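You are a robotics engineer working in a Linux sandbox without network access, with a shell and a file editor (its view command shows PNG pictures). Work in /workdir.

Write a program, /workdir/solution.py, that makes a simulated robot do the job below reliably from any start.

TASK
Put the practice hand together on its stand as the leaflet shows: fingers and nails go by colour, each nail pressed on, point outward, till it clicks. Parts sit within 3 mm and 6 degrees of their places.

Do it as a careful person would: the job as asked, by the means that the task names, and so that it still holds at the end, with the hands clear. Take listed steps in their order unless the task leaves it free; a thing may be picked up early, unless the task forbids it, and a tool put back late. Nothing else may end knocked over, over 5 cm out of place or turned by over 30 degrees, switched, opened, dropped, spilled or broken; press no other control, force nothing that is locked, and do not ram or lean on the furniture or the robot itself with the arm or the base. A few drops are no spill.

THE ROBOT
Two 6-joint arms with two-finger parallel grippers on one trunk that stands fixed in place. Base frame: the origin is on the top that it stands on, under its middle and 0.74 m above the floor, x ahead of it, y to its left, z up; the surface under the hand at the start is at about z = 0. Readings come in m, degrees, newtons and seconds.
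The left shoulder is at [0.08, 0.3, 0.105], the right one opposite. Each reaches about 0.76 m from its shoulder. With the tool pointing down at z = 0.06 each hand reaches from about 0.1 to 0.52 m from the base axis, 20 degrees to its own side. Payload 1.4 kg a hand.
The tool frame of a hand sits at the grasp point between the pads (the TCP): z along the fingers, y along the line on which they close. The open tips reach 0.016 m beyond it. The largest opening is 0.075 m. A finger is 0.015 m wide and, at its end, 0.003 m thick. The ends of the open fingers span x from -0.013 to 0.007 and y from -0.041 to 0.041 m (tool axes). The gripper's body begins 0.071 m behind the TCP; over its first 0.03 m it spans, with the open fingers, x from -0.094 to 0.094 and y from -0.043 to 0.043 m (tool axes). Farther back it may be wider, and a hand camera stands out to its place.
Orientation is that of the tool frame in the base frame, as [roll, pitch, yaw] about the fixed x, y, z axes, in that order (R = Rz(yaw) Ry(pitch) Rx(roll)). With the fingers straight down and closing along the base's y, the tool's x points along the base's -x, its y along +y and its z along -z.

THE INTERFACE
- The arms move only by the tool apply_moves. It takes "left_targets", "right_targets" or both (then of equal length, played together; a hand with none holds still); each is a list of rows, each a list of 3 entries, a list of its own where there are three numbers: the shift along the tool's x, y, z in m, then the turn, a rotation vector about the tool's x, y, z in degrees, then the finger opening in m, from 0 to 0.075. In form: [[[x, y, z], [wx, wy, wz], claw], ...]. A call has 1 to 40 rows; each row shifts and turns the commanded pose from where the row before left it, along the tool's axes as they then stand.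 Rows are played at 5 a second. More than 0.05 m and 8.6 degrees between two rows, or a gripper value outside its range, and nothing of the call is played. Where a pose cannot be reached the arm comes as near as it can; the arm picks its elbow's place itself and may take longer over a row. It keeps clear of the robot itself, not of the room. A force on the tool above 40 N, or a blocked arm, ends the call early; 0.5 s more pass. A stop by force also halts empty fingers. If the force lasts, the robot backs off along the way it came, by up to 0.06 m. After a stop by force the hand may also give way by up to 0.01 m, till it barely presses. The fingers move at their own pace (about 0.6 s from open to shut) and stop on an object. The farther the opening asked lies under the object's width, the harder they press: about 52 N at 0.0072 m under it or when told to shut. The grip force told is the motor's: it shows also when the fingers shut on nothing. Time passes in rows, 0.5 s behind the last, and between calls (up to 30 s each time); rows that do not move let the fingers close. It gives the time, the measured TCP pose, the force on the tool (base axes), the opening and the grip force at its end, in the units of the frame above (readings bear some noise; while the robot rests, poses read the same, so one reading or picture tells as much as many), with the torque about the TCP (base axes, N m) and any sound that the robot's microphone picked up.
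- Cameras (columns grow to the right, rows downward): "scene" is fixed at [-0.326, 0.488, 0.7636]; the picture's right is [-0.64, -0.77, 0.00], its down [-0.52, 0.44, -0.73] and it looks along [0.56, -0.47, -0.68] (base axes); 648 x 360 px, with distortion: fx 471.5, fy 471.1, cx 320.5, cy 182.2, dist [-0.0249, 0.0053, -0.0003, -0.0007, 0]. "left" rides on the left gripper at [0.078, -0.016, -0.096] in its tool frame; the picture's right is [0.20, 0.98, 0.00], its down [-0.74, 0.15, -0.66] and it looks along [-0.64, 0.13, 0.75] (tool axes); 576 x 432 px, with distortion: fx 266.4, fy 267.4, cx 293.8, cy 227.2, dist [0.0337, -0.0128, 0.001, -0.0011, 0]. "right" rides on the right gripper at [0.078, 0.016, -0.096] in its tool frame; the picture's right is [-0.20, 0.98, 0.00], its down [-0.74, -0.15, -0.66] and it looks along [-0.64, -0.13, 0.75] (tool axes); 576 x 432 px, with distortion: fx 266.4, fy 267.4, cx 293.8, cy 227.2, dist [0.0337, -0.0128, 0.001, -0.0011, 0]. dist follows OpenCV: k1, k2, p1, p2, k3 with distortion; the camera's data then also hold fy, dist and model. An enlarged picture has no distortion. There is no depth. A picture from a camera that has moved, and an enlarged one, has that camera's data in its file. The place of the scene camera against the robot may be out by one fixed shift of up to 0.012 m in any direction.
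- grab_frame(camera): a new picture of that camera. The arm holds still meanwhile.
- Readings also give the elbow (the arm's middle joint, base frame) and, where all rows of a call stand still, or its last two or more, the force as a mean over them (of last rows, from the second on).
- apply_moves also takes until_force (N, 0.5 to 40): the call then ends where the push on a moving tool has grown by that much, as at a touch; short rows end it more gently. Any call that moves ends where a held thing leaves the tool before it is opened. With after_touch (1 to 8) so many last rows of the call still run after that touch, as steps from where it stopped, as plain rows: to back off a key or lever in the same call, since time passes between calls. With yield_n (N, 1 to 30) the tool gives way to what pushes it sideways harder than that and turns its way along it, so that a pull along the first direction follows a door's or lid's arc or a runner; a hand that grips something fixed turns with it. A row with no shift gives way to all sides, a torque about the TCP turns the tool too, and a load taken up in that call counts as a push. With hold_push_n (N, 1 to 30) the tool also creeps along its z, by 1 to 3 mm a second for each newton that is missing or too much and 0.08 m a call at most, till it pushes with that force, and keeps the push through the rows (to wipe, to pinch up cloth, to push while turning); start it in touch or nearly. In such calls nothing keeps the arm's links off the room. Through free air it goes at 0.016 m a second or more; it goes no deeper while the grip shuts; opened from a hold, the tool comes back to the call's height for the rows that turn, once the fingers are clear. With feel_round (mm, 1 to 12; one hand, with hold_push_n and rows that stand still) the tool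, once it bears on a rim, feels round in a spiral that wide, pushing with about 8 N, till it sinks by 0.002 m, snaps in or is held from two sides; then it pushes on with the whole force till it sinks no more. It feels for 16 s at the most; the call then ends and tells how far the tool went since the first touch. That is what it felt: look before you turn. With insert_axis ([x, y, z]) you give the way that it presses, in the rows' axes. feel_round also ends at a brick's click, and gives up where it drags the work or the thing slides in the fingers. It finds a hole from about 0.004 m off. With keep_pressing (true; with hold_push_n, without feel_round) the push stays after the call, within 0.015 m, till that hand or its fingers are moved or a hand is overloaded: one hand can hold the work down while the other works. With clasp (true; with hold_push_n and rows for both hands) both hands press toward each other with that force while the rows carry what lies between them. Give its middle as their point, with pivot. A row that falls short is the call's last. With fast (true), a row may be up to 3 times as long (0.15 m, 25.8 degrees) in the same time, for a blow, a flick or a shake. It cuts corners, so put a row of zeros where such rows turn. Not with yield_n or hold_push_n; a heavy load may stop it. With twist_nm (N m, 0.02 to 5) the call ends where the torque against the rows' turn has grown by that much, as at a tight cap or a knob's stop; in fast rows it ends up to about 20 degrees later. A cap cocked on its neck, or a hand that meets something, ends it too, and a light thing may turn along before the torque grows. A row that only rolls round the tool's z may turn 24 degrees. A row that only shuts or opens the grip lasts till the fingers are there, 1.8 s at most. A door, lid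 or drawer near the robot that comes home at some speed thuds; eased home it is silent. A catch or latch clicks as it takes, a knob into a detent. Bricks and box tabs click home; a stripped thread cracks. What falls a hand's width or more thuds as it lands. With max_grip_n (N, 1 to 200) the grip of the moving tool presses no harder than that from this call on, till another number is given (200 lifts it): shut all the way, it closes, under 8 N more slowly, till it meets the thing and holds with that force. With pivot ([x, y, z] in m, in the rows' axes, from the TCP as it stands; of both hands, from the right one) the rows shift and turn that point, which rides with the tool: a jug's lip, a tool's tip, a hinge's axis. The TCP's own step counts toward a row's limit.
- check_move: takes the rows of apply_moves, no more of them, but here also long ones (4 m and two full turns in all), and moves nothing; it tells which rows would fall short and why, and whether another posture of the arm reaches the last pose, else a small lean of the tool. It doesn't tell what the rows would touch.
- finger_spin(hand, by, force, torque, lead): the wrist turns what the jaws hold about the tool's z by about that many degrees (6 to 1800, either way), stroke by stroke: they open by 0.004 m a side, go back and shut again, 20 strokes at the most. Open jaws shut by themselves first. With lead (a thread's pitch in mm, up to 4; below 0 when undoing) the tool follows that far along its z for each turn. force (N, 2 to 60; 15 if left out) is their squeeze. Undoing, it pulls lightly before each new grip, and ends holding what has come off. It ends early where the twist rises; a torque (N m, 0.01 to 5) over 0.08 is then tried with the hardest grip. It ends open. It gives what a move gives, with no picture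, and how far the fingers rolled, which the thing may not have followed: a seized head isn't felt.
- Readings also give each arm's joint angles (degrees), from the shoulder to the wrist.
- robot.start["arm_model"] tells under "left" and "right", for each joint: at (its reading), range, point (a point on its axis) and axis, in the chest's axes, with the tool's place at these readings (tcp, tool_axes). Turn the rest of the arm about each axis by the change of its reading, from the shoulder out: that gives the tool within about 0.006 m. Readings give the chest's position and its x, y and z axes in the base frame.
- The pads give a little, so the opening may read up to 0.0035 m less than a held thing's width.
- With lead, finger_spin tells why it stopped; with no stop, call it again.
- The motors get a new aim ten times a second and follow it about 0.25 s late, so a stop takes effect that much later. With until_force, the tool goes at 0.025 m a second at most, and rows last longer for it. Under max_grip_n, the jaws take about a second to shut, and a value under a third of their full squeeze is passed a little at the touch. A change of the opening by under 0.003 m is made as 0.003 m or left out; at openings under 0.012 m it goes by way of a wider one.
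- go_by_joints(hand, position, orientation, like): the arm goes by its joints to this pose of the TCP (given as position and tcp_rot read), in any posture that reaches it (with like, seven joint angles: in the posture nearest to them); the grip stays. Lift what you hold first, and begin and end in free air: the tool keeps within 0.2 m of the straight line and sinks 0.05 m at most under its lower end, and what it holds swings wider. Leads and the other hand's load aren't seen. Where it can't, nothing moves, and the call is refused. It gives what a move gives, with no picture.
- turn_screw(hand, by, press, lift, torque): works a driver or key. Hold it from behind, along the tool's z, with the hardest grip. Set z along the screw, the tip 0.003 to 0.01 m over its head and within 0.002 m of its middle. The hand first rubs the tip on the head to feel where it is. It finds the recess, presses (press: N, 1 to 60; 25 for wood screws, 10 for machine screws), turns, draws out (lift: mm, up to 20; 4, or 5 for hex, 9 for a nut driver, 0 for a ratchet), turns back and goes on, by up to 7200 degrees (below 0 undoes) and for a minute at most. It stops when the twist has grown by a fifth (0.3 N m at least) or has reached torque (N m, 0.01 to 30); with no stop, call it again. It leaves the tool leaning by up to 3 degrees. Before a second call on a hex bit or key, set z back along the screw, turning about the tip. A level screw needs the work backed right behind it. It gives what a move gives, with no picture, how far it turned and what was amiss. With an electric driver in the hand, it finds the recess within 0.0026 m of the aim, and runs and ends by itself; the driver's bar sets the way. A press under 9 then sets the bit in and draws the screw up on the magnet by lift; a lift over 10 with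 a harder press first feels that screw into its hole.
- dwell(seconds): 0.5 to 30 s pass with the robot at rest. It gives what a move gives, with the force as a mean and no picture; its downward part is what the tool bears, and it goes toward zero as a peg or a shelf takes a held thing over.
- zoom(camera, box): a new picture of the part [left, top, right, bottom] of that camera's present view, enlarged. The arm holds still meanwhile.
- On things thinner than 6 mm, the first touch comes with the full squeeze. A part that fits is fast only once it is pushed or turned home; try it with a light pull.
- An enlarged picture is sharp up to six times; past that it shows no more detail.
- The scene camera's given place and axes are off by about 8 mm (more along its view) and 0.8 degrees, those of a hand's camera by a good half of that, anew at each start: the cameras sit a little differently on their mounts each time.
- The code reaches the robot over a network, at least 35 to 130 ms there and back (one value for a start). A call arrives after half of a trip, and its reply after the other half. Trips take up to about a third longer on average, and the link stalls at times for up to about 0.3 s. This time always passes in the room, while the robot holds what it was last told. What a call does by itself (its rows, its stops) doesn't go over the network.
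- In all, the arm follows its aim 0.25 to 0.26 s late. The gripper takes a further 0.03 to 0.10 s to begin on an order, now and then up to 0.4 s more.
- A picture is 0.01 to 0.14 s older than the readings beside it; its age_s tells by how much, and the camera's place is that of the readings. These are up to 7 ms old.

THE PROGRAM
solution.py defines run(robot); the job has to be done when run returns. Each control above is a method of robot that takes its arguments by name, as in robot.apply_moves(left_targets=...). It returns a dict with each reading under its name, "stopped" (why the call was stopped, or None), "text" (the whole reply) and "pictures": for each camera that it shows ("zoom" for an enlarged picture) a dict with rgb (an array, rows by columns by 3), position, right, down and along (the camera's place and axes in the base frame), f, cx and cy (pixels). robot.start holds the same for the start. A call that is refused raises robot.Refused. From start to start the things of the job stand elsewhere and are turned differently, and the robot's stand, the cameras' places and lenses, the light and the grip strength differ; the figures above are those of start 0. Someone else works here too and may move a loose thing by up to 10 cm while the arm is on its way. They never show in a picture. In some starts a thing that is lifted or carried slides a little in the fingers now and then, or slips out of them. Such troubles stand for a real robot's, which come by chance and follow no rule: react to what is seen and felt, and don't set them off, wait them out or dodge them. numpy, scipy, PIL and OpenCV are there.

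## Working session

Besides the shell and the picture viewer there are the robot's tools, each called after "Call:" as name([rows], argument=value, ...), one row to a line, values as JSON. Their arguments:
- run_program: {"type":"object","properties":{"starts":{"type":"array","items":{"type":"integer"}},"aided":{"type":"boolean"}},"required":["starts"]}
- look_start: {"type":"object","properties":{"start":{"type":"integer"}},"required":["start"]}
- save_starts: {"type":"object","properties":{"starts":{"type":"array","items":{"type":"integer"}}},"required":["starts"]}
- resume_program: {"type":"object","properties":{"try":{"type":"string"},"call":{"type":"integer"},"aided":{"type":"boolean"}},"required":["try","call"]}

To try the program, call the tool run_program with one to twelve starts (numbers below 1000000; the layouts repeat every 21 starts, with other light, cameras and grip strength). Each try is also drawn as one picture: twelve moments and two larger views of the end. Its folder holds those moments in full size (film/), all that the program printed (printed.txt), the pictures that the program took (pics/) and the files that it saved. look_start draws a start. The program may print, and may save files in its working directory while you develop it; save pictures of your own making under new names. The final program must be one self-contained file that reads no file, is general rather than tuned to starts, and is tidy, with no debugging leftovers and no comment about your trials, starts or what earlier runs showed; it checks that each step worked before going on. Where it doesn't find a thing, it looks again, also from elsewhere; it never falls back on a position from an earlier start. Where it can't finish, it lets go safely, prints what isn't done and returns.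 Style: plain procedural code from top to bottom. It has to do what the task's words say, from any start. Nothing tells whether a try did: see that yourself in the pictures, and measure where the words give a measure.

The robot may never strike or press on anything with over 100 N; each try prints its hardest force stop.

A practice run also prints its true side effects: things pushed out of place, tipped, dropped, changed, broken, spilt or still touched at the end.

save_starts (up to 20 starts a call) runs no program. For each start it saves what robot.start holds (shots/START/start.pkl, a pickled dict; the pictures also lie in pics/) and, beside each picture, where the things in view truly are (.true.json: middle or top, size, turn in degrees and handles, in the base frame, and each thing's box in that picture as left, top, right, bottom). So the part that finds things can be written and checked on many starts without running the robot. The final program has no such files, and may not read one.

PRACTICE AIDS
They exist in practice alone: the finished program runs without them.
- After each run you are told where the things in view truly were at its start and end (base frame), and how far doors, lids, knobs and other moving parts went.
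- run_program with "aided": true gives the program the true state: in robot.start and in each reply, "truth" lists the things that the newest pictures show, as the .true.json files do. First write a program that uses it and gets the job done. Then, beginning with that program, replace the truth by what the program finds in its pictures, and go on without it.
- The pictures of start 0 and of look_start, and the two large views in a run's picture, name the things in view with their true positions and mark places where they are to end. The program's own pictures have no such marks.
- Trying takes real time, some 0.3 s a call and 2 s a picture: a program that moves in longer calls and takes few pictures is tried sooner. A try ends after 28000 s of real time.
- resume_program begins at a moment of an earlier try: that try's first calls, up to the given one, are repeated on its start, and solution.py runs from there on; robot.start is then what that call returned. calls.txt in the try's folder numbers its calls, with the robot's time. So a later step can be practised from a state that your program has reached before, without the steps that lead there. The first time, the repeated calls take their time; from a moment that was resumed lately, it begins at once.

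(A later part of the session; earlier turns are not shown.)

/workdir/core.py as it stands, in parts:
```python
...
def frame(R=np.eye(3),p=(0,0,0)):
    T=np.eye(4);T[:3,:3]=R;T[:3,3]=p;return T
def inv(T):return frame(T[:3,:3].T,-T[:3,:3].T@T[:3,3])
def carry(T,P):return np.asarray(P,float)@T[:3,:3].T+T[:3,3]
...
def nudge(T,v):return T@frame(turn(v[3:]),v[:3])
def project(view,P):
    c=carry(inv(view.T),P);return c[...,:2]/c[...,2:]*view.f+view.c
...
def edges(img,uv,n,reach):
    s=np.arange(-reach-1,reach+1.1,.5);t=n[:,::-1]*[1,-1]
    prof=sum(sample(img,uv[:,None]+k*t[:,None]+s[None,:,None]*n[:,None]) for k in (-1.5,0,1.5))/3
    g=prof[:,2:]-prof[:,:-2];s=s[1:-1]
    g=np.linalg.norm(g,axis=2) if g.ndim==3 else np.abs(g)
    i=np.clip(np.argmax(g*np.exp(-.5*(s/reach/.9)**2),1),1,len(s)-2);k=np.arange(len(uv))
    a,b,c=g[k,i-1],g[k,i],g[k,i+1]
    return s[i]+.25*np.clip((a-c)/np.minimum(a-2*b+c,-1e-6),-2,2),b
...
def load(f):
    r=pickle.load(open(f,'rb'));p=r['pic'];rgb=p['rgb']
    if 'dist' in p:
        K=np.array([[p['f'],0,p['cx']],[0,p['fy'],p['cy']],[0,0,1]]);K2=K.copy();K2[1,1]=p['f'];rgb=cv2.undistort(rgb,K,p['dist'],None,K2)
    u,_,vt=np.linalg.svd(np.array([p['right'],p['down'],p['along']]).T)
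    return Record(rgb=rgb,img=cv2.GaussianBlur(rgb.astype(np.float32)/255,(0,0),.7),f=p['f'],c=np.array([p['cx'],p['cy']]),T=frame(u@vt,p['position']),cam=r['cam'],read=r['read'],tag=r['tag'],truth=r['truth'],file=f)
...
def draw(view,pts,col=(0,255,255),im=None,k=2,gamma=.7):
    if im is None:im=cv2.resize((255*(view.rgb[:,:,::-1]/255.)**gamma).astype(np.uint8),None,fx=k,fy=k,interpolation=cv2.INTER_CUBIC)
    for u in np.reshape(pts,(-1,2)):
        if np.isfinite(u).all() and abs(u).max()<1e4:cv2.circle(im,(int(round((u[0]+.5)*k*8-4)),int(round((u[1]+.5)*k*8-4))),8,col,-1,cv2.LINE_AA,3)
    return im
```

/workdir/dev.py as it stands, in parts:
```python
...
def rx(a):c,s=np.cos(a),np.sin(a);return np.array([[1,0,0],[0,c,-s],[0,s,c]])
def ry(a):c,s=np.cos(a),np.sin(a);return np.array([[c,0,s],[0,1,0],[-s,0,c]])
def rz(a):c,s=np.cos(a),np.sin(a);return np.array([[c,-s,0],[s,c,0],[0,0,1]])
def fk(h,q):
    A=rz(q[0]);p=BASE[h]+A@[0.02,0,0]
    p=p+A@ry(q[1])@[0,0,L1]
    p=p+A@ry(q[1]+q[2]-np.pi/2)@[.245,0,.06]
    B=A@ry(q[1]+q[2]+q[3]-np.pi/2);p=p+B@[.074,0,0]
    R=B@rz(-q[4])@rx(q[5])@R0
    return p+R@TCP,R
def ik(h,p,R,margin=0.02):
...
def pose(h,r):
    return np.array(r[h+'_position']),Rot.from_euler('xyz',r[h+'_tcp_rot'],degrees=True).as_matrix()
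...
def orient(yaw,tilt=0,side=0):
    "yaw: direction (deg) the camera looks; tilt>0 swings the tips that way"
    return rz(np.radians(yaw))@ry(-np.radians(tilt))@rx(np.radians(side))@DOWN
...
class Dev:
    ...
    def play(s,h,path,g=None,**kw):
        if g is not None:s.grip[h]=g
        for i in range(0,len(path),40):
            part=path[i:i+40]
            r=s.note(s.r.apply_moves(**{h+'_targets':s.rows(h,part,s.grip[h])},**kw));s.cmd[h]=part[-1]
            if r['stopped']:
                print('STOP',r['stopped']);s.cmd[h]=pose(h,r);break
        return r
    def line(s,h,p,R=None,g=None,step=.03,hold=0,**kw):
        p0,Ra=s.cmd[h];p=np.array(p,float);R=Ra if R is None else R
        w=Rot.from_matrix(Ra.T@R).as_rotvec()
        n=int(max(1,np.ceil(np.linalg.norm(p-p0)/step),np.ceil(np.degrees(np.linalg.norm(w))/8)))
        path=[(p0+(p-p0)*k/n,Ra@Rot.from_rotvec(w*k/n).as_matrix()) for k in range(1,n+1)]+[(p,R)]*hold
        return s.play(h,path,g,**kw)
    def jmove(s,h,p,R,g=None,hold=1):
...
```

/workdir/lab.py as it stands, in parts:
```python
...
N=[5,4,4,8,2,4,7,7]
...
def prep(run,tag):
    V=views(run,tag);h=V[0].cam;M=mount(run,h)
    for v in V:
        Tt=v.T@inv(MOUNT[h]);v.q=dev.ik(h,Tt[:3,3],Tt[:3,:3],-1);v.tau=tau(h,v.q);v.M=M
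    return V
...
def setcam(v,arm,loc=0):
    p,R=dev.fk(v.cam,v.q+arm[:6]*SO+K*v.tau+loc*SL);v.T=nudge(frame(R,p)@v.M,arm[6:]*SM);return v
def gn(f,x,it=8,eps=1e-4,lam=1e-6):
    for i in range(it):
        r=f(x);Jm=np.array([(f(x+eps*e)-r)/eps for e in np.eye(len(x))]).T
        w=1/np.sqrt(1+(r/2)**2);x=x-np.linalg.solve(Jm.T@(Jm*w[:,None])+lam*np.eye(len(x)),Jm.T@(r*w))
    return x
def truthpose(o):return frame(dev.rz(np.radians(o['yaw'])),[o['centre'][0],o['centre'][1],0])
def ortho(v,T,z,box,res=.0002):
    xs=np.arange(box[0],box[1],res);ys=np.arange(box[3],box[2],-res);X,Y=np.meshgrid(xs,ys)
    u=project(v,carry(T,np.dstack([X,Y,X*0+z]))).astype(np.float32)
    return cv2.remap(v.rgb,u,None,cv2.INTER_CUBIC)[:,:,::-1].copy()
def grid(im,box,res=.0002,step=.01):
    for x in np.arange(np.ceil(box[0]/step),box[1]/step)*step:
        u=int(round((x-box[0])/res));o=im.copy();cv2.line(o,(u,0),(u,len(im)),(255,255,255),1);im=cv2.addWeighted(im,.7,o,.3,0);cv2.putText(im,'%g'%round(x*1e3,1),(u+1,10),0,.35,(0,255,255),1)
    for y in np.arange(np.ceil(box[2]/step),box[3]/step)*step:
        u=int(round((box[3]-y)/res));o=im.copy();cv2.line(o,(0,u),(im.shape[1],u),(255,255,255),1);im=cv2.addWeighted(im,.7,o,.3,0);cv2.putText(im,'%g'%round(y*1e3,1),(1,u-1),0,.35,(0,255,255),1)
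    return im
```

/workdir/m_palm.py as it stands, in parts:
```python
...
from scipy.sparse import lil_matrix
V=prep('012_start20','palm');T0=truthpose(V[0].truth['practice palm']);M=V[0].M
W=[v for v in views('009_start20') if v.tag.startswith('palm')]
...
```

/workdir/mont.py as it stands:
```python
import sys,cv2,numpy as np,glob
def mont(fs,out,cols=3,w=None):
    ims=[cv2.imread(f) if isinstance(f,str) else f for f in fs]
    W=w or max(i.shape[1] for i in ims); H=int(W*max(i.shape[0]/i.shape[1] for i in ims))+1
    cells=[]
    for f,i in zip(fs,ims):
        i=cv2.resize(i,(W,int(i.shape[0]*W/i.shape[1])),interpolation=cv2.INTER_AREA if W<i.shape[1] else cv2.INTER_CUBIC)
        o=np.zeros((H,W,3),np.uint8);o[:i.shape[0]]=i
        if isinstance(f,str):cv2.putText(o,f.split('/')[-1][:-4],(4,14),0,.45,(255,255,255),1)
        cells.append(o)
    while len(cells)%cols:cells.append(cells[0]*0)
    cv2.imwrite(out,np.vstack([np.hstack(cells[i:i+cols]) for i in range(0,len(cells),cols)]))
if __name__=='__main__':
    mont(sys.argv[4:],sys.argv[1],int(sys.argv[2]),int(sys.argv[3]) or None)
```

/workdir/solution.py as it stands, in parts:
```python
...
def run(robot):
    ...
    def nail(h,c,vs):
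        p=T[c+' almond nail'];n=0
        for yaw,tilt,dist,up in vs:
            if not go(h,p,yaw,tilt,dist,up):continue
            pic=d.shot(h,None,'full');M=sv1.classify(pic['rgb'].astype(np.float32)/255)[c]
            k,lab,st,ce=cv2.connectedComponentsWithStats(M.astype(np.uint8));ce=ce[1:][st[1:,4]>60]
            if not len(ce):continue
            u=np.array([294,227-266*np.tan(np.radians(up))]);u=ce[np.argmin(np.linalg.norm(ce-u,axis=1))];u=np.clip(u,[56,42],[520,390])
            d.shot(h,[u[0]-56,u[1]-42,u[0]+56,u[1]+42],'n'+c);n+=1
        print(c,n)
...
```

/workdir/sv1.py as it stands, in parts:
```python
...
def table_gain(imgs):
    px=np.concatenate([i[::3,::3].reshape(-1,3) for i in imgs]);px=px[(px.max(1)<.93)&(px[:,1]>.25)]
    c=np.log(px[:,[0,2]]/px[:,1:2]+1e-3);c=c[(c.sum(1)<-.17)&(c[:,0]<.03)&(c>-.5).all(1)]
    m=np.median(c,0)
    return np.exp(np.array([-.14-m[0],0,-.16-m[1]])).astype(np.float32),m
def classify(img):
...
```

View /workdir/v/a.png

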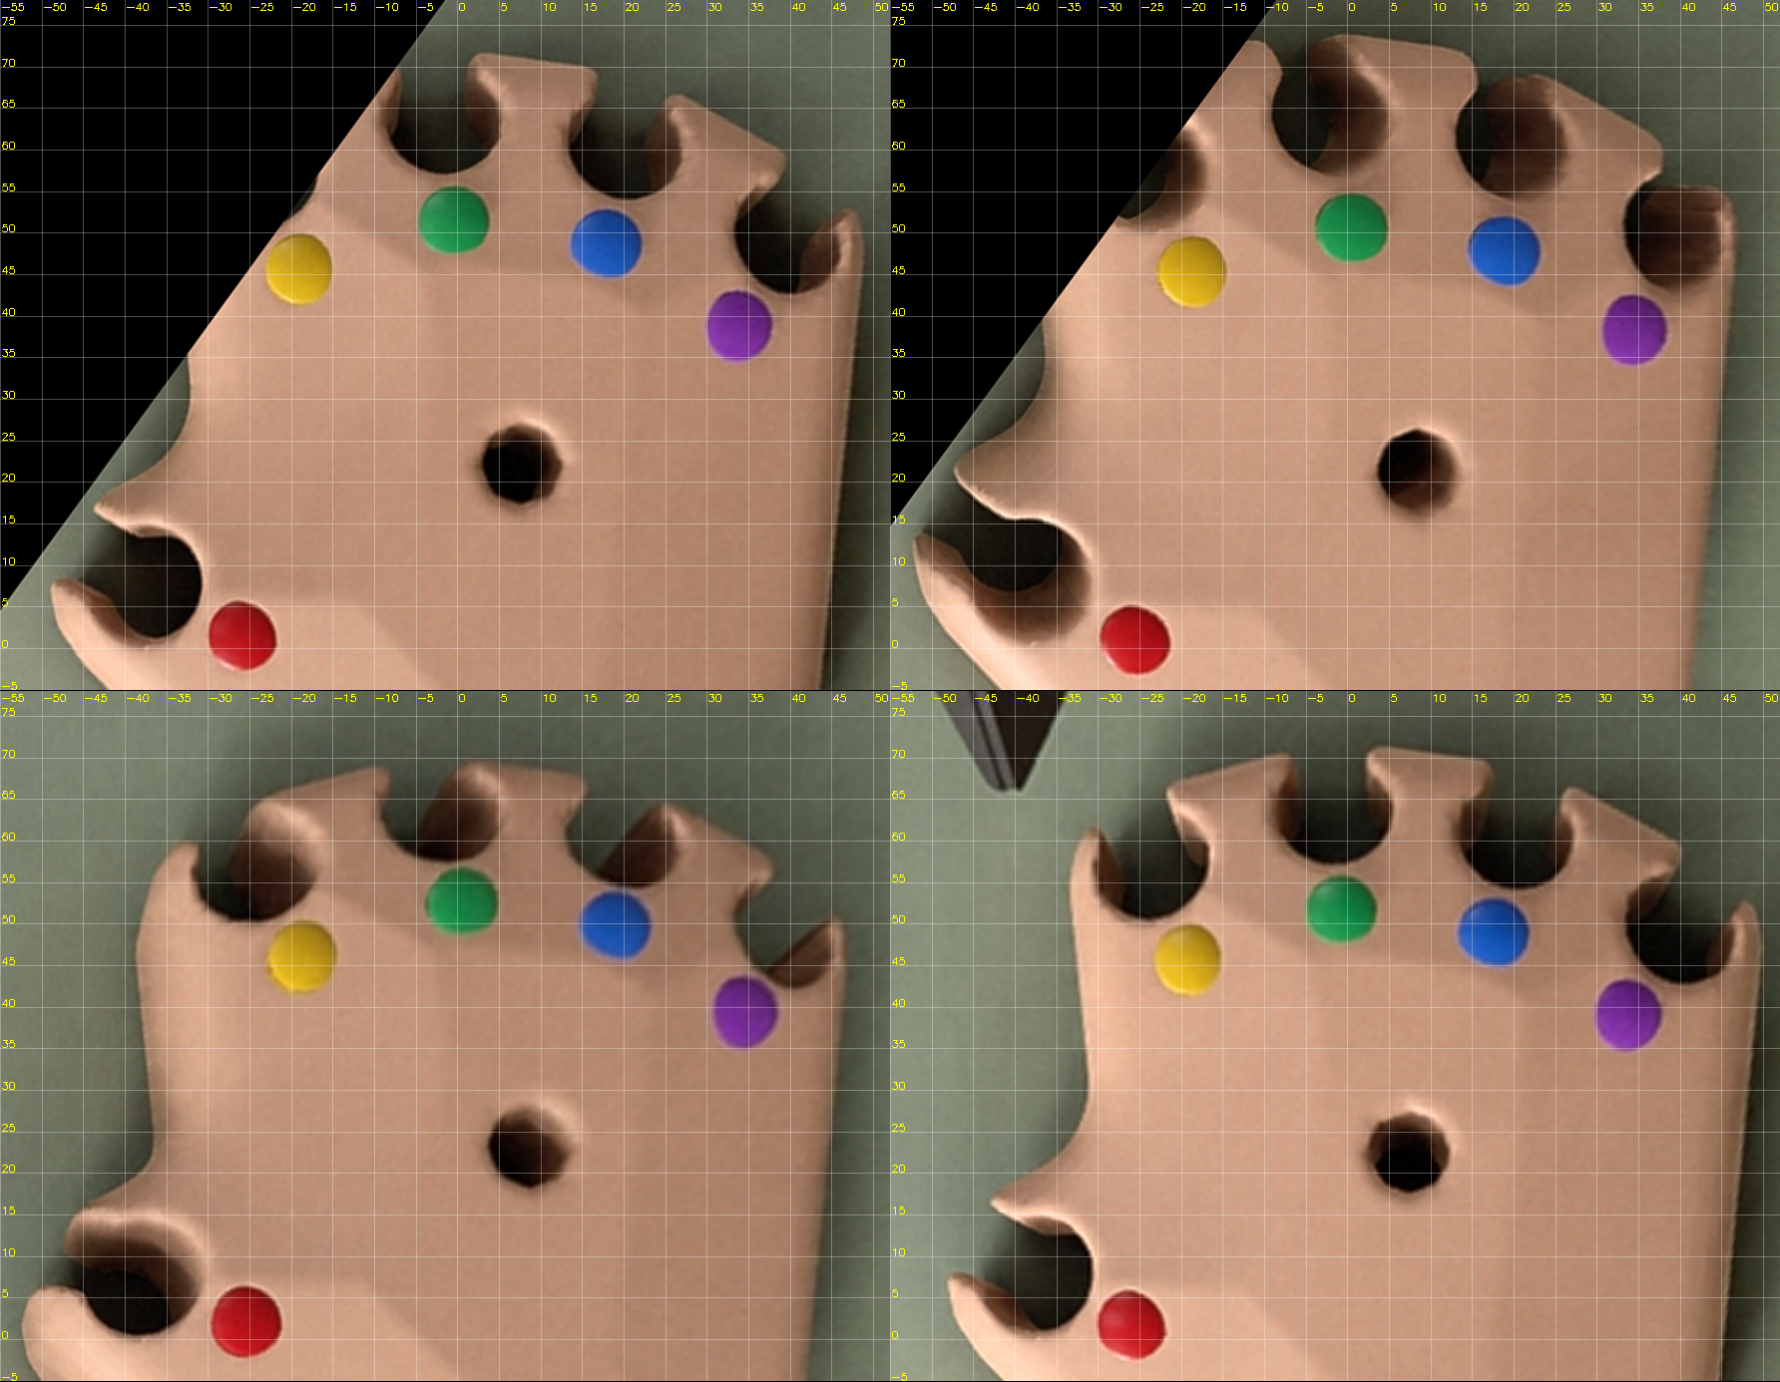

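```bash
cd /workdir && cat > m_fing.py <<'EOF'
from lab import *
V=prep('012_start20','fred,fyellow,fgreen,fblue,fpurple');TR=V[0].truth;C=list(sv1.HUE)
name=lambda c:c+(' ball thumb' if c=='red' else ' ball finger')
gain,_=sv1.table_gain([v.img for v in V])
arm=np.r_[np.radians([.6,-2.8,1.5,-2.3,-.1,4.4])/SO,np.zeros(6)]
X=[]
for c in C:
    o=TR[name(c)];T=truthpose(o);L=o['size'][1];X+=[carry(T,[0,-L/2+.007,.008]),carry(T,[0,L/2-.011,.012])]
X=np.array(X)
for v in V:
    setcam(v,arm);c=v.tag[1:];i=C.index(c);im=v.img*gain;cl=sv1.classify(im);v.d={}
    m=cl[c].astype(np.uint8);m=cv2.morphologyEx(m,cv2.MORPH_CLOSE,np.ones((5,5)));u=project(v,X[2*i])
    H,S,Vv=cv2.split(cv2.cvtColor(im,cv2.COLOR_RGB2HSV));u=project(v,X[2*i+1])
    dark=Vv/cv2.morphologyEx(Vv,cv2.MORPH_CLOSE,np.ones((31,31)));dark=(dark<.55)&(cv2.blur(cl['skin'].astype(np.float32),(41,41))>.45)
    n,lab,st,ce=cv2.connectedComponentsWithStats(dark.astype(np.uint8));ce=ce[1:][st[1:,4]>120]
    if len(ce):
        e=ce[np.argmin(np.linalg.norm(ce-u,axis=1))]
        if np.linalg.norm(e-u)<35:v.d[2*i+1]=e
    cs=[k for k in cv2.findContours(m,0,1)[0] if cv2.contourArea(k)>900]
    if cs:
        u=project(v,X[2*i]);k=min(cs,key=lambda k:np.linalg.norm(k.mean((0,1))-u));v.ball=k[:,0].astype(float)
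        dt=cv2.distanceTransform(cv2.drawContours(m*0,[k],0,1,-1),cv2.DIST_L2,5);yy,xx=np.nonzero(dt>.9*dt.max())
        if v.ball.min()>2 and (v.ball<[573,429]).all():v.d[2*i]=np.array([xx.mean(),yy.mean()])
def f(x):
    o=[x[30:],(x[:30].reshape(10,3)-X*1e3).ravel()/2]
    for k,v in enumerate(V):
        setcam(v,x[30:42],x[42+6*k:48+6*k])
        o+=[(project(v,x[3*i:3*i+3]/1e3)-u)/(.7 if i%2 else 2.5) for i,u in v.d.items()]
    return np.concatenate(o)
x=gn(f,np.r_[X.ravel()*1e3,arm,np.zeros(6*len(V))],it=10);r=f(x)
print(np.degrees(x[30:36]*SO).round(1),x[36:42].round(1),'loc',x[42:].reshape(-1,6).std(0),'res',np.median(np.abs(r[len(x):])),[len(v.d) for v in V])
X=x[:30].reshape(10,3)/1e3;TT={};ims=[]
for i,c in enumerate(C):
    a,b=X[2*i],X[2*i+1];d=b-a;TT[c]=frame(dev.rz(np.arctan2(-d[0],d[1])),[a[0],a[1],0]);print(c,np.linalg.norm(d[:2])*1e3,a[2]*1e3,b[2]*1e3,carry(inv(truthpose(TR[name(c)])),[a,b]).ravel()*1e3)
    g=[v for v in V if v.tag=='f'+c];box=(-.015,.015,-.012,.092)
    g.sort(key=lambda v:abs(carry(inv(TT[c]),v.T[:3,3])[0]))
    ims+=[grid(ortho(v,TT[c],.011,box,.000125),box,.000125,.005) for v in (g[0],g[-1])];print([(carry(inv(TT[c]),v.T[:3,3])*1e3).round() for v in (g[0],g[-1])])
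pickle.dump((V,TT),open('v/fing.pkl','wb'));cv2.imwrite('v/a.png',np.hstack(ims[:8]))
EOF
python3 m_fing.py
```

```text
[ 0.1 -2.3  1.1 -2.2 -0.3  4.1] [-0.2  0.4  0.8 -0.1  0.2  0.7] loc [1.5222 0.1495 0.4068 1.2586 0.685  0.9497] res 0.3170392803395674 [2, 2, 1, 1, 2, 2, 2, 2, 2, 2, 2, 2, 2, 1, 1, 1, 1, 2, 2, 2, 2, 2, 2, 2, 2, 0, 0, 0]
red 45.33912235239025 7.398701448491412 8.3175236274219 [  2.6579 -21.6333   7.3987   2.0148  23.7013   8.3175]
[array([  3.,  36., 178.]), array([-91.,  44., 150.])]
yellow 65.52524345519151 7.78884306701773 13.076553106505958 [ -3.2544 -35.8303   7.7888  -3.0061  29.6945  13.0766]
[array([ 11.,  27., 174.]), array([ 19.,  39., 174.])]
green 66.05021487589062 7.713077327154413 17.289304789712748 [ -4.388  -32.251    7.7131  -0.2835  33.6715  17.2893]
[array([ -0.,  48., 177.]), array([ 29., -56., 152.])]
blue 68.04250652012254 12.321711791810612 11.3217904360082 [ -3.5413 -34.2959  12.3217  -4.0495  33.7447  11.3218]
[array([ -3., 126., 151.]), array([ 97.,  26., 157.])]
purple 51.00000000000003 8.0 12.0 [  0.  -27.5   8.    0.   23.5  12. ]
[array([29., 98., 87.]), array([37., 95., 95.])]
```

View /workdir/v/a.png

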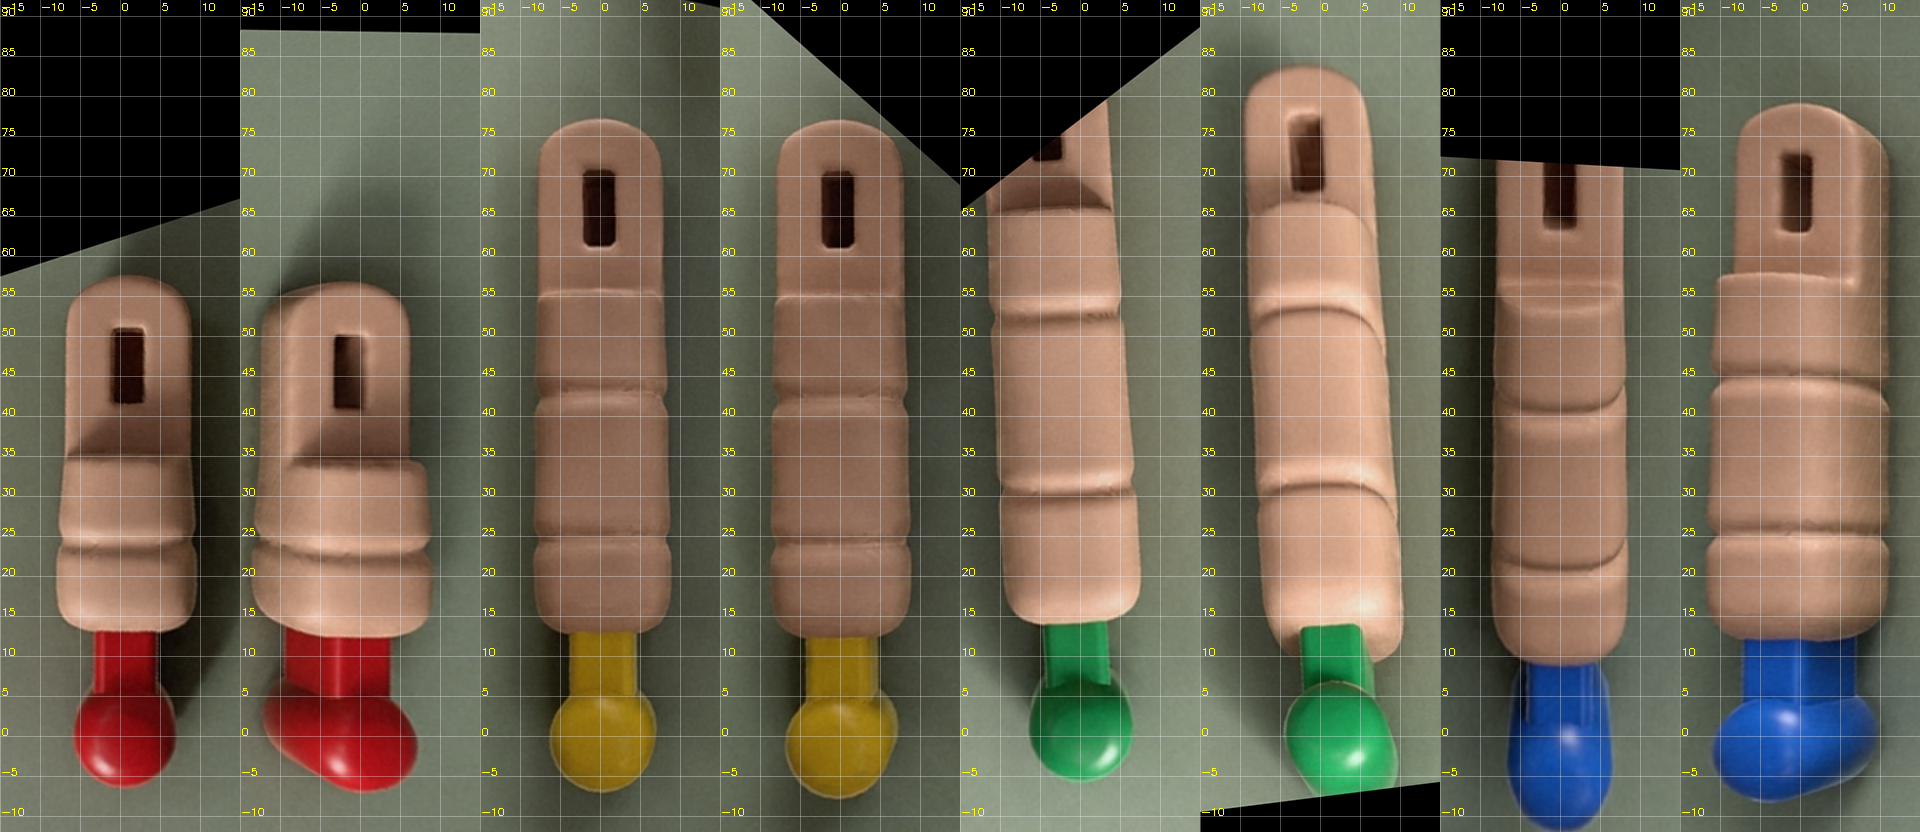

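```bash
cd /workdir && cat > m_nail.py <<'EOF'
from lab import *
from scipy.interpolate import PchipInterpolator as PI
C=list(sv1.HUE)
def calib(run,tag):
    V=prep(run,tag);T=V[-1].truth;marks=[]
    for n,o in T.items():
        c=n.split()[0];p=np.array(o['centre'],float)
        if 'nail' in n:marks.append((c,p+[0,0,.001]))
        if 'ball' in n:marks.append((c,carry(truthpose(o),[0,-o['size'][1]/2+.008,.008])))
    gain,_=sv1.table_gain([v.img for v in V])
    for v in V:
        cl=sv1.classify(v.img*gain);v.b={}
        for c in C:
            n,lab,st,ce=cv2.connectedComponentsWithStats(cl[c].astype(np.uint8));v.b[c]=ce[1:][(st[1:,4]>15)&(st[1:,4]<3000)]
    x=np.zeros(12)
    for gate in (40,20,10,6):
        obs=[]
        for v in V:
            setcam(v,x)
            for c,p in marks:
                if carry(inv(v.T),p)[2]<.05 or not len(v.b[c]):continue
                u=project(v,p);d=np.linalg.norm(v.b[c]-u,axis=1)
                if d.min()<gate:obs.append((v,p,v.b[c][d.argmin()]))
        def f(x):
            for v in V:setcam(v,x)
            return np.r_[np.ravel([project(v,p)-u for v,p,u in obs])/1.5,x]
        x=gn(f,x,4)
    print(run,np.degrees(x[:6]*SO).round(1),x[6:].round(1),len(obs));return x,gain
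a1,g1=calib('012_start1','full');a2,g2=calib('012_start18','full')
A=np.arange(32)*np.pi/16;D=np.c_[np.cos(A),np.sin(A)]
sets=[]
for run,tag,arm,gain in (('012_start1','ngreen',a1,g1),('012_start1','nred',a1,g1),('012_start18','nred',a2,g2)):
    V=prep(run,tag);c=tag[1:];o=V[-1].truth[c+' almond nail'];print(o)
    for v in V:
        setcam(v,arm);im=v.img*gain;H,S,Vv=cv2.split(cv2.cvtColor(im,cv2.COLOR_RGB2HSV));m=((np.abs((H-sv1.HUE[c]+180)%360-180)<25)&(S>.42)).astype(np.uint8)
        k=min([k for k in cv2.findContours(m,0,1)[0] if cv2.contourArea(k)>3000],key=lambda k:np.linalg.norm(k.mean((0,1))-v.c*0-[288,216]))
        u=k[:,0].astype(float);h=cv2.convexHull(k)[:,0].astype(float)
        i=np.argmax(u@D.T,0);d,w=edges(v.img,u[i],D,2.5);v.s=((u[i]*D).sum(1)+d);v.tab=None
        if tag=='ngreen':
            m=cv2.morphologyEx(((S<.13)&(Vv>.25)&((H<100)|(H>200)|(S<.07))).astype(np.uint8),cv2.MORPH_OPEN,np.ones((5,5)))
            ks=[k for k in cv2.findContours(m,0,1)[0] if 1200<cv2.contourArea(k)<9000 and np.linalg.norm(k.mean((0,1))-h.mean(0))<80]
            if ks:v.tab=(ks[0][:,0]@D.T).max(0)+.5
    R=dev.rz(np.radians(o['yaw']))@(dev.ry(np.pi)@dev.rx(np.radians(-10)) if o['tilt']>90 else dev.rx(-np.radians(o['tilt'])))
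    sets.append((V,frame(R,o['centre'])))
pickle.dump(sets,open('v/nailsets.pkl','wb'))
EOF
python3 m_nail.py
cat > m_nail2.py <<'EOF'
from lab import *
from scipy.interpolate import PchipInterpolator as PI
sets=pickle.load(open('v/nailsets.pkl','rb'))
A=np.arange(32)*np.pi/16;D=np.c_[np.cos(A),np.sin(A)]
U=np.array([0,.04,.12,.3,.55,.75,.9,1]);UU=np.array([0,.02,.04,.08,.12,.2,.3,.42,.55,.65,.75,.83,.9,.95,1]);PH=np.linspace(-1,1,13)*np.pi/2
def shell(s):
    y=s[0]+(s[1]-s[0])*UU;w,e,h=[PI(U,s[2+8*i:10+8*i])(UU)[:,None] for i in range(3)]
    return np.dstack([w*np.sin(PH),y[:,None]+0*PH,e+(h-e)*np.abs(np.cos(PH))**s[26]]).reshape(-1,3)/1e3
def tab(t):return np.array([[x*t[0],y,z] for x in(-1,1) for y in t[1:3] for z in t[3:5]])/1e3
s0=np.r_[-13,14,[4,5.8,7,7.5,7.2,6,4,2],[2,1.5,1.2,1,1,1.2,1.5,2],[3.5,4.5,5.3,5.8,5.8,5.3,4.5,3.5],1,1.5,-8,0,-6,4]
def poses(x):return [nudge(T,x[6*i:6*i+6]*[1e-3,1e-3,1e-3,.02,.02,.02]) for i,(V,T) in enumerate(sets)]
def f(x,show=False):
    s=x[18:];P=shell(s);Q=tab(s[27:]);o=[];ims=[]
    for (V,_),T in zip(sets,poses(x)):
        sh=[]
        for v in V:
            u=project(v,carry(T,P));r=(u@D.T).max(0)-v.s;c=D.T@r/16;o.append((r-D@c)/1.);sh.append(c)
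            if v.tab is not None:o.append(((project(v,carry(T,Q))@D.T).max(0)-D@c-v.tab)/2)
            if show:
                h=cv2.convexHull((u-c).astype(np.float32));ims.append(draw(v,project(v,carry(T,Q))-c,(255,0,255),draw(v,h,k=1),k=1)[66:366,138:438])
        o.append(np.ravel(sh)/6)
    if show:return ims,o
    W=s[2:26].reshape(3,8)
    return np.r_[np.concatenate(o),(s-s0)/6,np.diff(W[1],2)/.5,(x[12:18]/[1,1,1,.3,.3,.6]),(s[0]+s[1])*10,(s[30]+s[21])*10]
x=np.r_[np.zeros(18),s0]
for i in range(3):
    best=None
    for k in range(4):
        T=sets[i][1];T2=T@frame(dev.rz(np.pi*(k%2)))@frame(dev.rx(np.radians([20,48,0][i]*(k//2)*(1 if k%2==0 else -1))));sets[i]=(sets[i][0],T2);e=np.abs(f(x)).sum();sets[i]=(sets[i][0],T)
        if best is None or e<best[0]:best=(e,T2,k)
    sets[i]=(sets[i][0],best[1]);print(best[2])
x=gn(f,x,25,1e-2,1e-1);s=x[18:];print(s[:2],s[2:26].reshape(3,8).round(2),s[26:],sep='\n')
for T in poses(x):print(T[:3,3]*1e3,Rotation.from_matrix(T[:3,:3]).as_euler('ZXY',degrees=True),carry(T,shell(s))[:,2].min()*1e3,carry(T,tab(s[27:]))[:,2].min()*1e3)
ims,o=f(x,True);print(np.median(np.abs(np.concatenate(o))));mont(ims[::2],'v/a.png',6,280);pickle.dump(s,open('v/nailshape.pkl','wb'))
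EOF
python3 m_nail2.py
```

```text
012_start1 [-2.2 -1.4  0.1 -1.8 -2.9 -1.5] [-0.6  1.3 -1.6 -1.   1.5  1.9] 91
012_start18 [-0.4 -2.4  1.5 -1.8 -0.1  2. ] [ 0.7  0.6  0.9 -0.5 -0.4 -0.7] 111
{'name': 'green almond nail', 'centre': [0.377, 0.07, 0.006], 'size': [0.016, 0.028, 0.012], 'yaw': 52.0, 'tilt': 170, 'foot_top_z': [-0.001, 0.014]}
{'name': 'red almond nail', 'centre': [0.336, 0.011, 0.006], 'size': [0.016, 0.028, 0.012], 'yaw': -155.0, 'tilt': 24, 'foot_top_z': [-0.006, 0.017]}
{'name': 'red almond nail', 'centre': [0.343, -0.309, 0.02], 'size': [0.016, 0.028, 0.012], 'yaw': 90.0, 'tilt': 0, 'foot_top_z': [0.014, 0.026]}
3
0
0
[-13.851   13.8475]
[[ 2.32  5.04  6.94  7.65  7.67  7.01  5.47  2.65]
 [-1.54 -1.67 -1.58 -1.56 -1.41 -1.41 -1.37 -1.28]
 [ 1.2   3.41  4.46  4.87  4.56  4.23  3.47  1.47]]
[ 0.6541  1.5    -8.      0.     -4.8655  4.    ]
[378.2952  68.0926   6.0722] [-128.5696    0.2538 -167.6916] 1.0126491277593048 1.8090230804326752
[335.6142   9.4902   7.1628] [-155.6715  -25.5073    0.3155] 0.028626780577785914 2.764107323819989
[ 343.8508 -309.0376   20.206 ] [89.7744 -0.4212  0.2046] 18.609095864136844 15.335302813651328
0.6908475058361119
```

View /workdir/v/a.png

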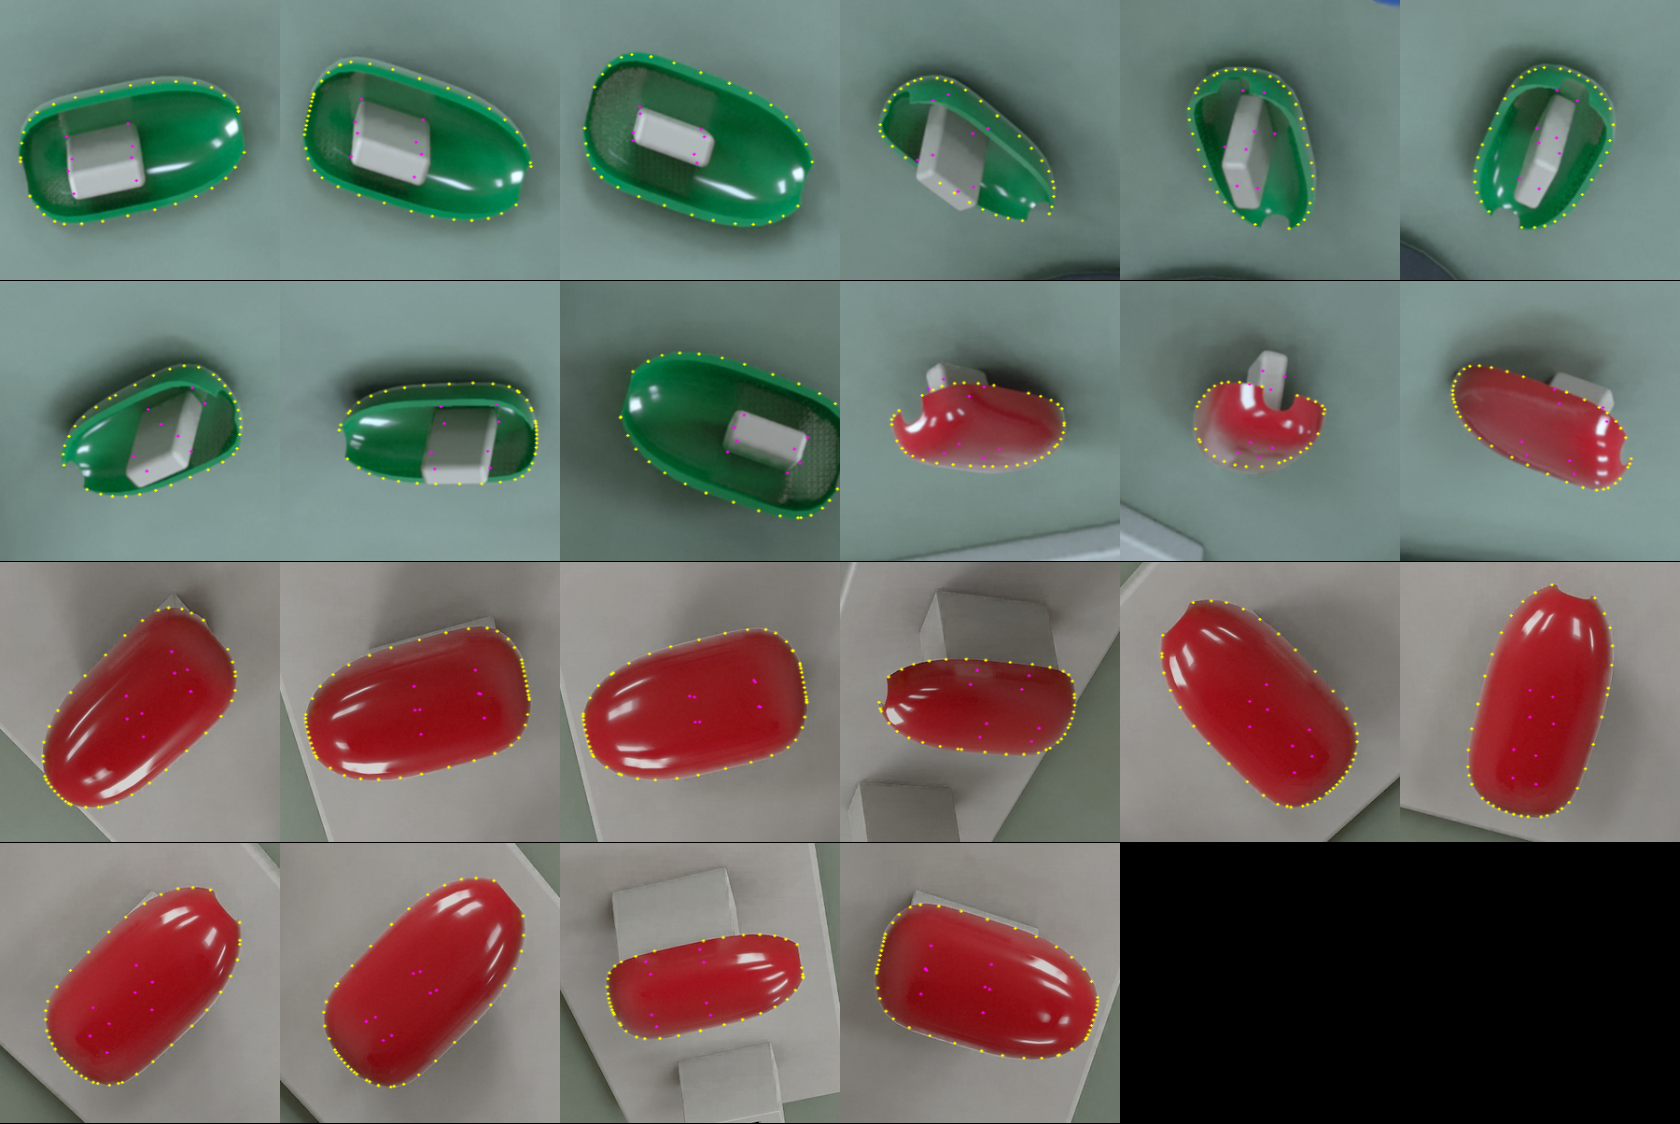

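```bash
cd /workdir && cat >> m_nail2.py <<'EOF'
def hullpts(v,T,Q,step=6):
    u=project(v,carry(T,Q));h=cv2.convexHull(u.astype(np.float32),returnPoints=False)[:,0];I=[];N=[]
    for a,b in zip(h,np.roll(h,-1)):
        d=u[b]-u[a];L=np.linalg.norm(d);n=int(L/step)
        for k in range(1,n):I.append((a,b,k/n));N.append([d[1]/L,-d[0]/L])
    return np.array(I),np.array(N)
def at(Q,I):a,b=I[:,0].astype(int),I[:,1].astype(int);return Q[a]+(Q[b]-Q[a])*I[:,2:]
t=np.array([1.5,-8,0,-7.2,3.]);TT=poses(x)
for reach in (6,4,3,3):
    obs=[]
    for (V,_),T,up in zip(sets[:2],TT,(1,0)):
        for v in V:
            c=D.T@((project(v,carry(T,shell(s)))@D.T).max(0)-v.s)/16;v.sh=c
            I,n=hullpts(v,T,tab(t));P=at(tab(t),I);u=project(v,carry(T,P))-c;d,w=edges(v.img,u,n,reach)
            k=(P[:,2]<(-.002 if up else -.005))&(w>.03)
            if not up:hh=cv2.convexHull((project(v,carry(T,shell(s)))-c).astype(np.float32));k&=np.array([cv2.pointPolygonTest(hh,tuple(p),True)<-4 for p in u])
            obs.append((v,T,I[k],(u+n*d[:,None]+c)[k],n[k]))
    g=lambda t:np.concatenate([((project(v,carry(T,at(tab(t),I)))-e)*n).sum(1) for v,T,I,e,n in obs if len(I)]+[[t[4]-3]])
    t=gn(g,t,4,1e-2);print(t,np.median(np.abs(g(t))))
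mont([draw(v,project(v,carry(T,tab(t)))-v.sh,(255,0,255),k=1)[66:366,138:438] for v,T,*_ in obs[::2]],'v/a.png',6,280)
EOF
python3 m_nail2.py | tail -4
cat > m_stand.py <<'EOF'
from lab import *
V=prep('012_start20','stand,pins');arm=np.r_[np.radians([0,-2.3,1.5,-1.8,-.3,-1.6])/SO,-.4,1.7,.3,1,.3,.4]
for v in V:setcam(v,arm)
T=truthpose(V[0].truth['hand stand']);box=(-.12,.12,-.14,.14)
ims=[grid(ortho(v,T,.012,box,.0005),box,.0005,.02) for v in V if v.tag=='stand']
P=[]
for v in V:
    if v.tag=='pins':
        g=v.img.mean(2);m=(g/cv2.medianBlur((g*255).astype(np.uint8),41)*255>1.7).astype(np.uint8);m=cv2.morphologyEx(m,cv2.MORPH_CLOSE,np.ones((7,7)))
        n,lab,st,ce=cv2.connectedComponentsWithStats(m);c=[]
        for s,e in zip(st[1:],ce[1:]):
            r=v.T[:3,:3]@np.r_[(e-v.c)/v.f,1];p=carry(inv(T),v.T[:3,3]+r*(.028-v.T[2,3])/r[2])
            if abs(p[0])<.05 and abs(p[1])<.1 and s[4]>50:print(p*1e3,s[2:],s[2]/v.f*carry(inv(v.T)@T,p)[2]*1e3)
V=prep('012_start18','holder');arm=np.r_[np.radians([-0.4,-2.4,1.5,-1.8,-0.1,2.])/SO,0.7,0.6,0.9,-0.5,-0.4,-0.7]
T=truthpose(V[0].truth['tip holder'])@frame(dev.rz(np.pi/2))
ims+=[grid(ortho(setcam(V[1],arm),T,.005,box,.0005),box,.0005,.02)]
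cv2.imwrite('v/b.png',np.hstack(ims))
EOF
python3 m_stand.py
```

```text
[ 1.5367 -7.8131  0.7088 -7.3521  3.0292] 1.457177636346293
[ 1.5271 -7.8025  1.0038 -7.3819  2.9884] 1.2474730411124102
[ 1.517  -7.8056  1.0405 -7.3835  3.0001] 1.2492037651710957
[ 1.5156 -7.8063  1.0415 -7.3857  3.0001] 1.3128098419050906
[  8.6814 -19.6268  28.    ] [ 26  16 271] 8.126466578244813
[  8.5004 -58.2152  28.    ] [ 24  18 315] 8.245414464141001
[ 11.1413 -21.8189  28.    ] [ 18   9 108] 5.305766030166296
[  6.8973 -19.327   28.    ] [ 9 12 63] 2.6872401459280257
[  9.7858 -58.6129  28.    ] [ 27  22 243] 8.194983149733076
[  7.9239 -21.68    28.    ] [ 24  20 343] 7.696673502614074
[  7.9481 -59.7321  28.    ] [ 21  16 264] 7.547613168272236
```

View /workdir/v/a.png

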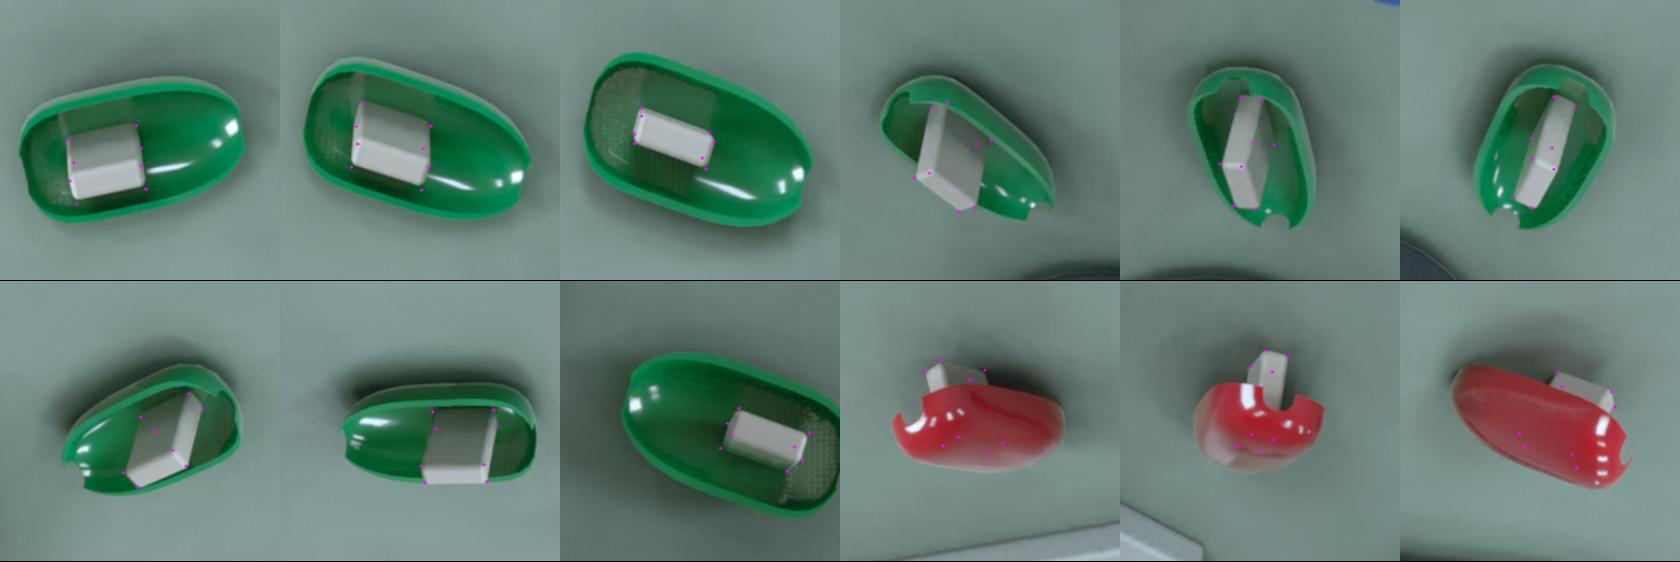

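View /workdir/v/b.png

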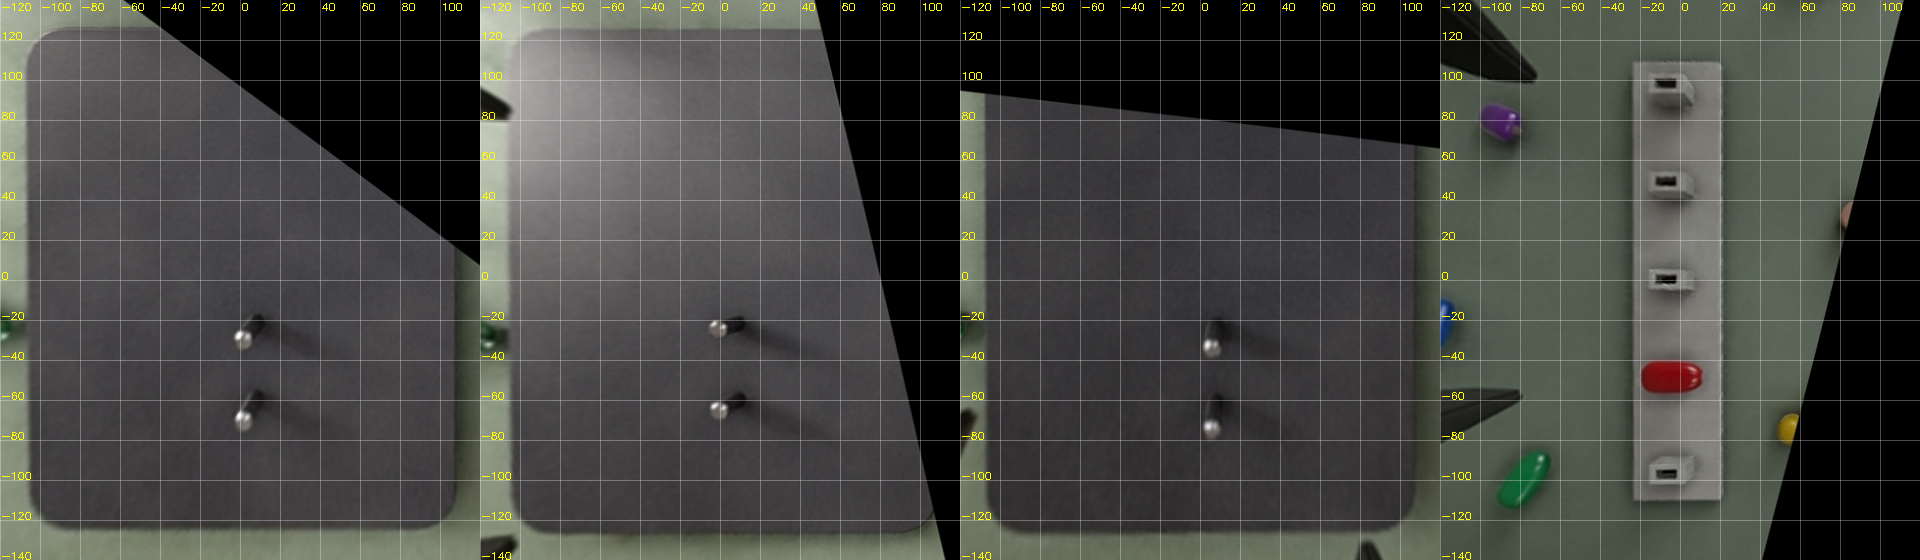

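```bash
cd /workdir && cat > solution.py <<'EOF'
import sys,os; sys.path.insert(0,'/workdir')
from dev import *
def run(robot):
    d=Dev(robot);h='left';log=[]
    def qr():return ik(h,*pose(h,d.last),-1)
    for P,R in (([.33,.5,.05],orient(20)),([.55,.48,.06],orient(10,30))):
        if P[0]>.4 and os.getcwd()[-2:]!='t1':continue
        d.jmove(h,[P[0],P[1],.1],R);d.line(h,P,R,hold=1)
        qa=ik(h,*d.cmd[h])
        for j in range(6):
            step=np.radians([.15,.15,.15,.4,.4,.4][j]);out=[]
            for s in [6,1,1,-1,-1,-1,-1,-1,-1,-1,-1,1,1,1,1,1,1,-6]:
                qa[j]+=s*step;d.play(h,[fk(h,qa)]);out.append(np.degrees(qa-qr())[j])
            print(j,np.round(out,2))
        print('force',d.last[h+'_wrist_force'])
    d.jmove(h,[.33,.5,.1],orient(20),0.)
    d.line(h,[.33,.5,.035],hold=1)
    for k in range(16):
        r=d.line(h,d.cmd[h][0]-[0,0,.002],hold=0);print(np.round(d.cmd[h][0][2]*1e3,1),(pose(h,r)[0]-d.cmd[h][0]).round(4)*1e3,r[h+'_wrist_force'],r['stopped'])
        if r['stopped']:break
    for uf in (2,4,8):
        d.line(h,[.33,.5,.035],hold=1);print('rest',(pose(h,d.last)[0]-d.cmd[h][0])*1e3,d.last[h+'_wrist_force'])
        r=d.line(h,[.33,.5,0],step=.002,until_force=uf);print(uf,pose(h,r)[0],r[h+'_wrist_force'],r['t'])
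    print(r['text'])
EOF
```

```text
(no output)
```

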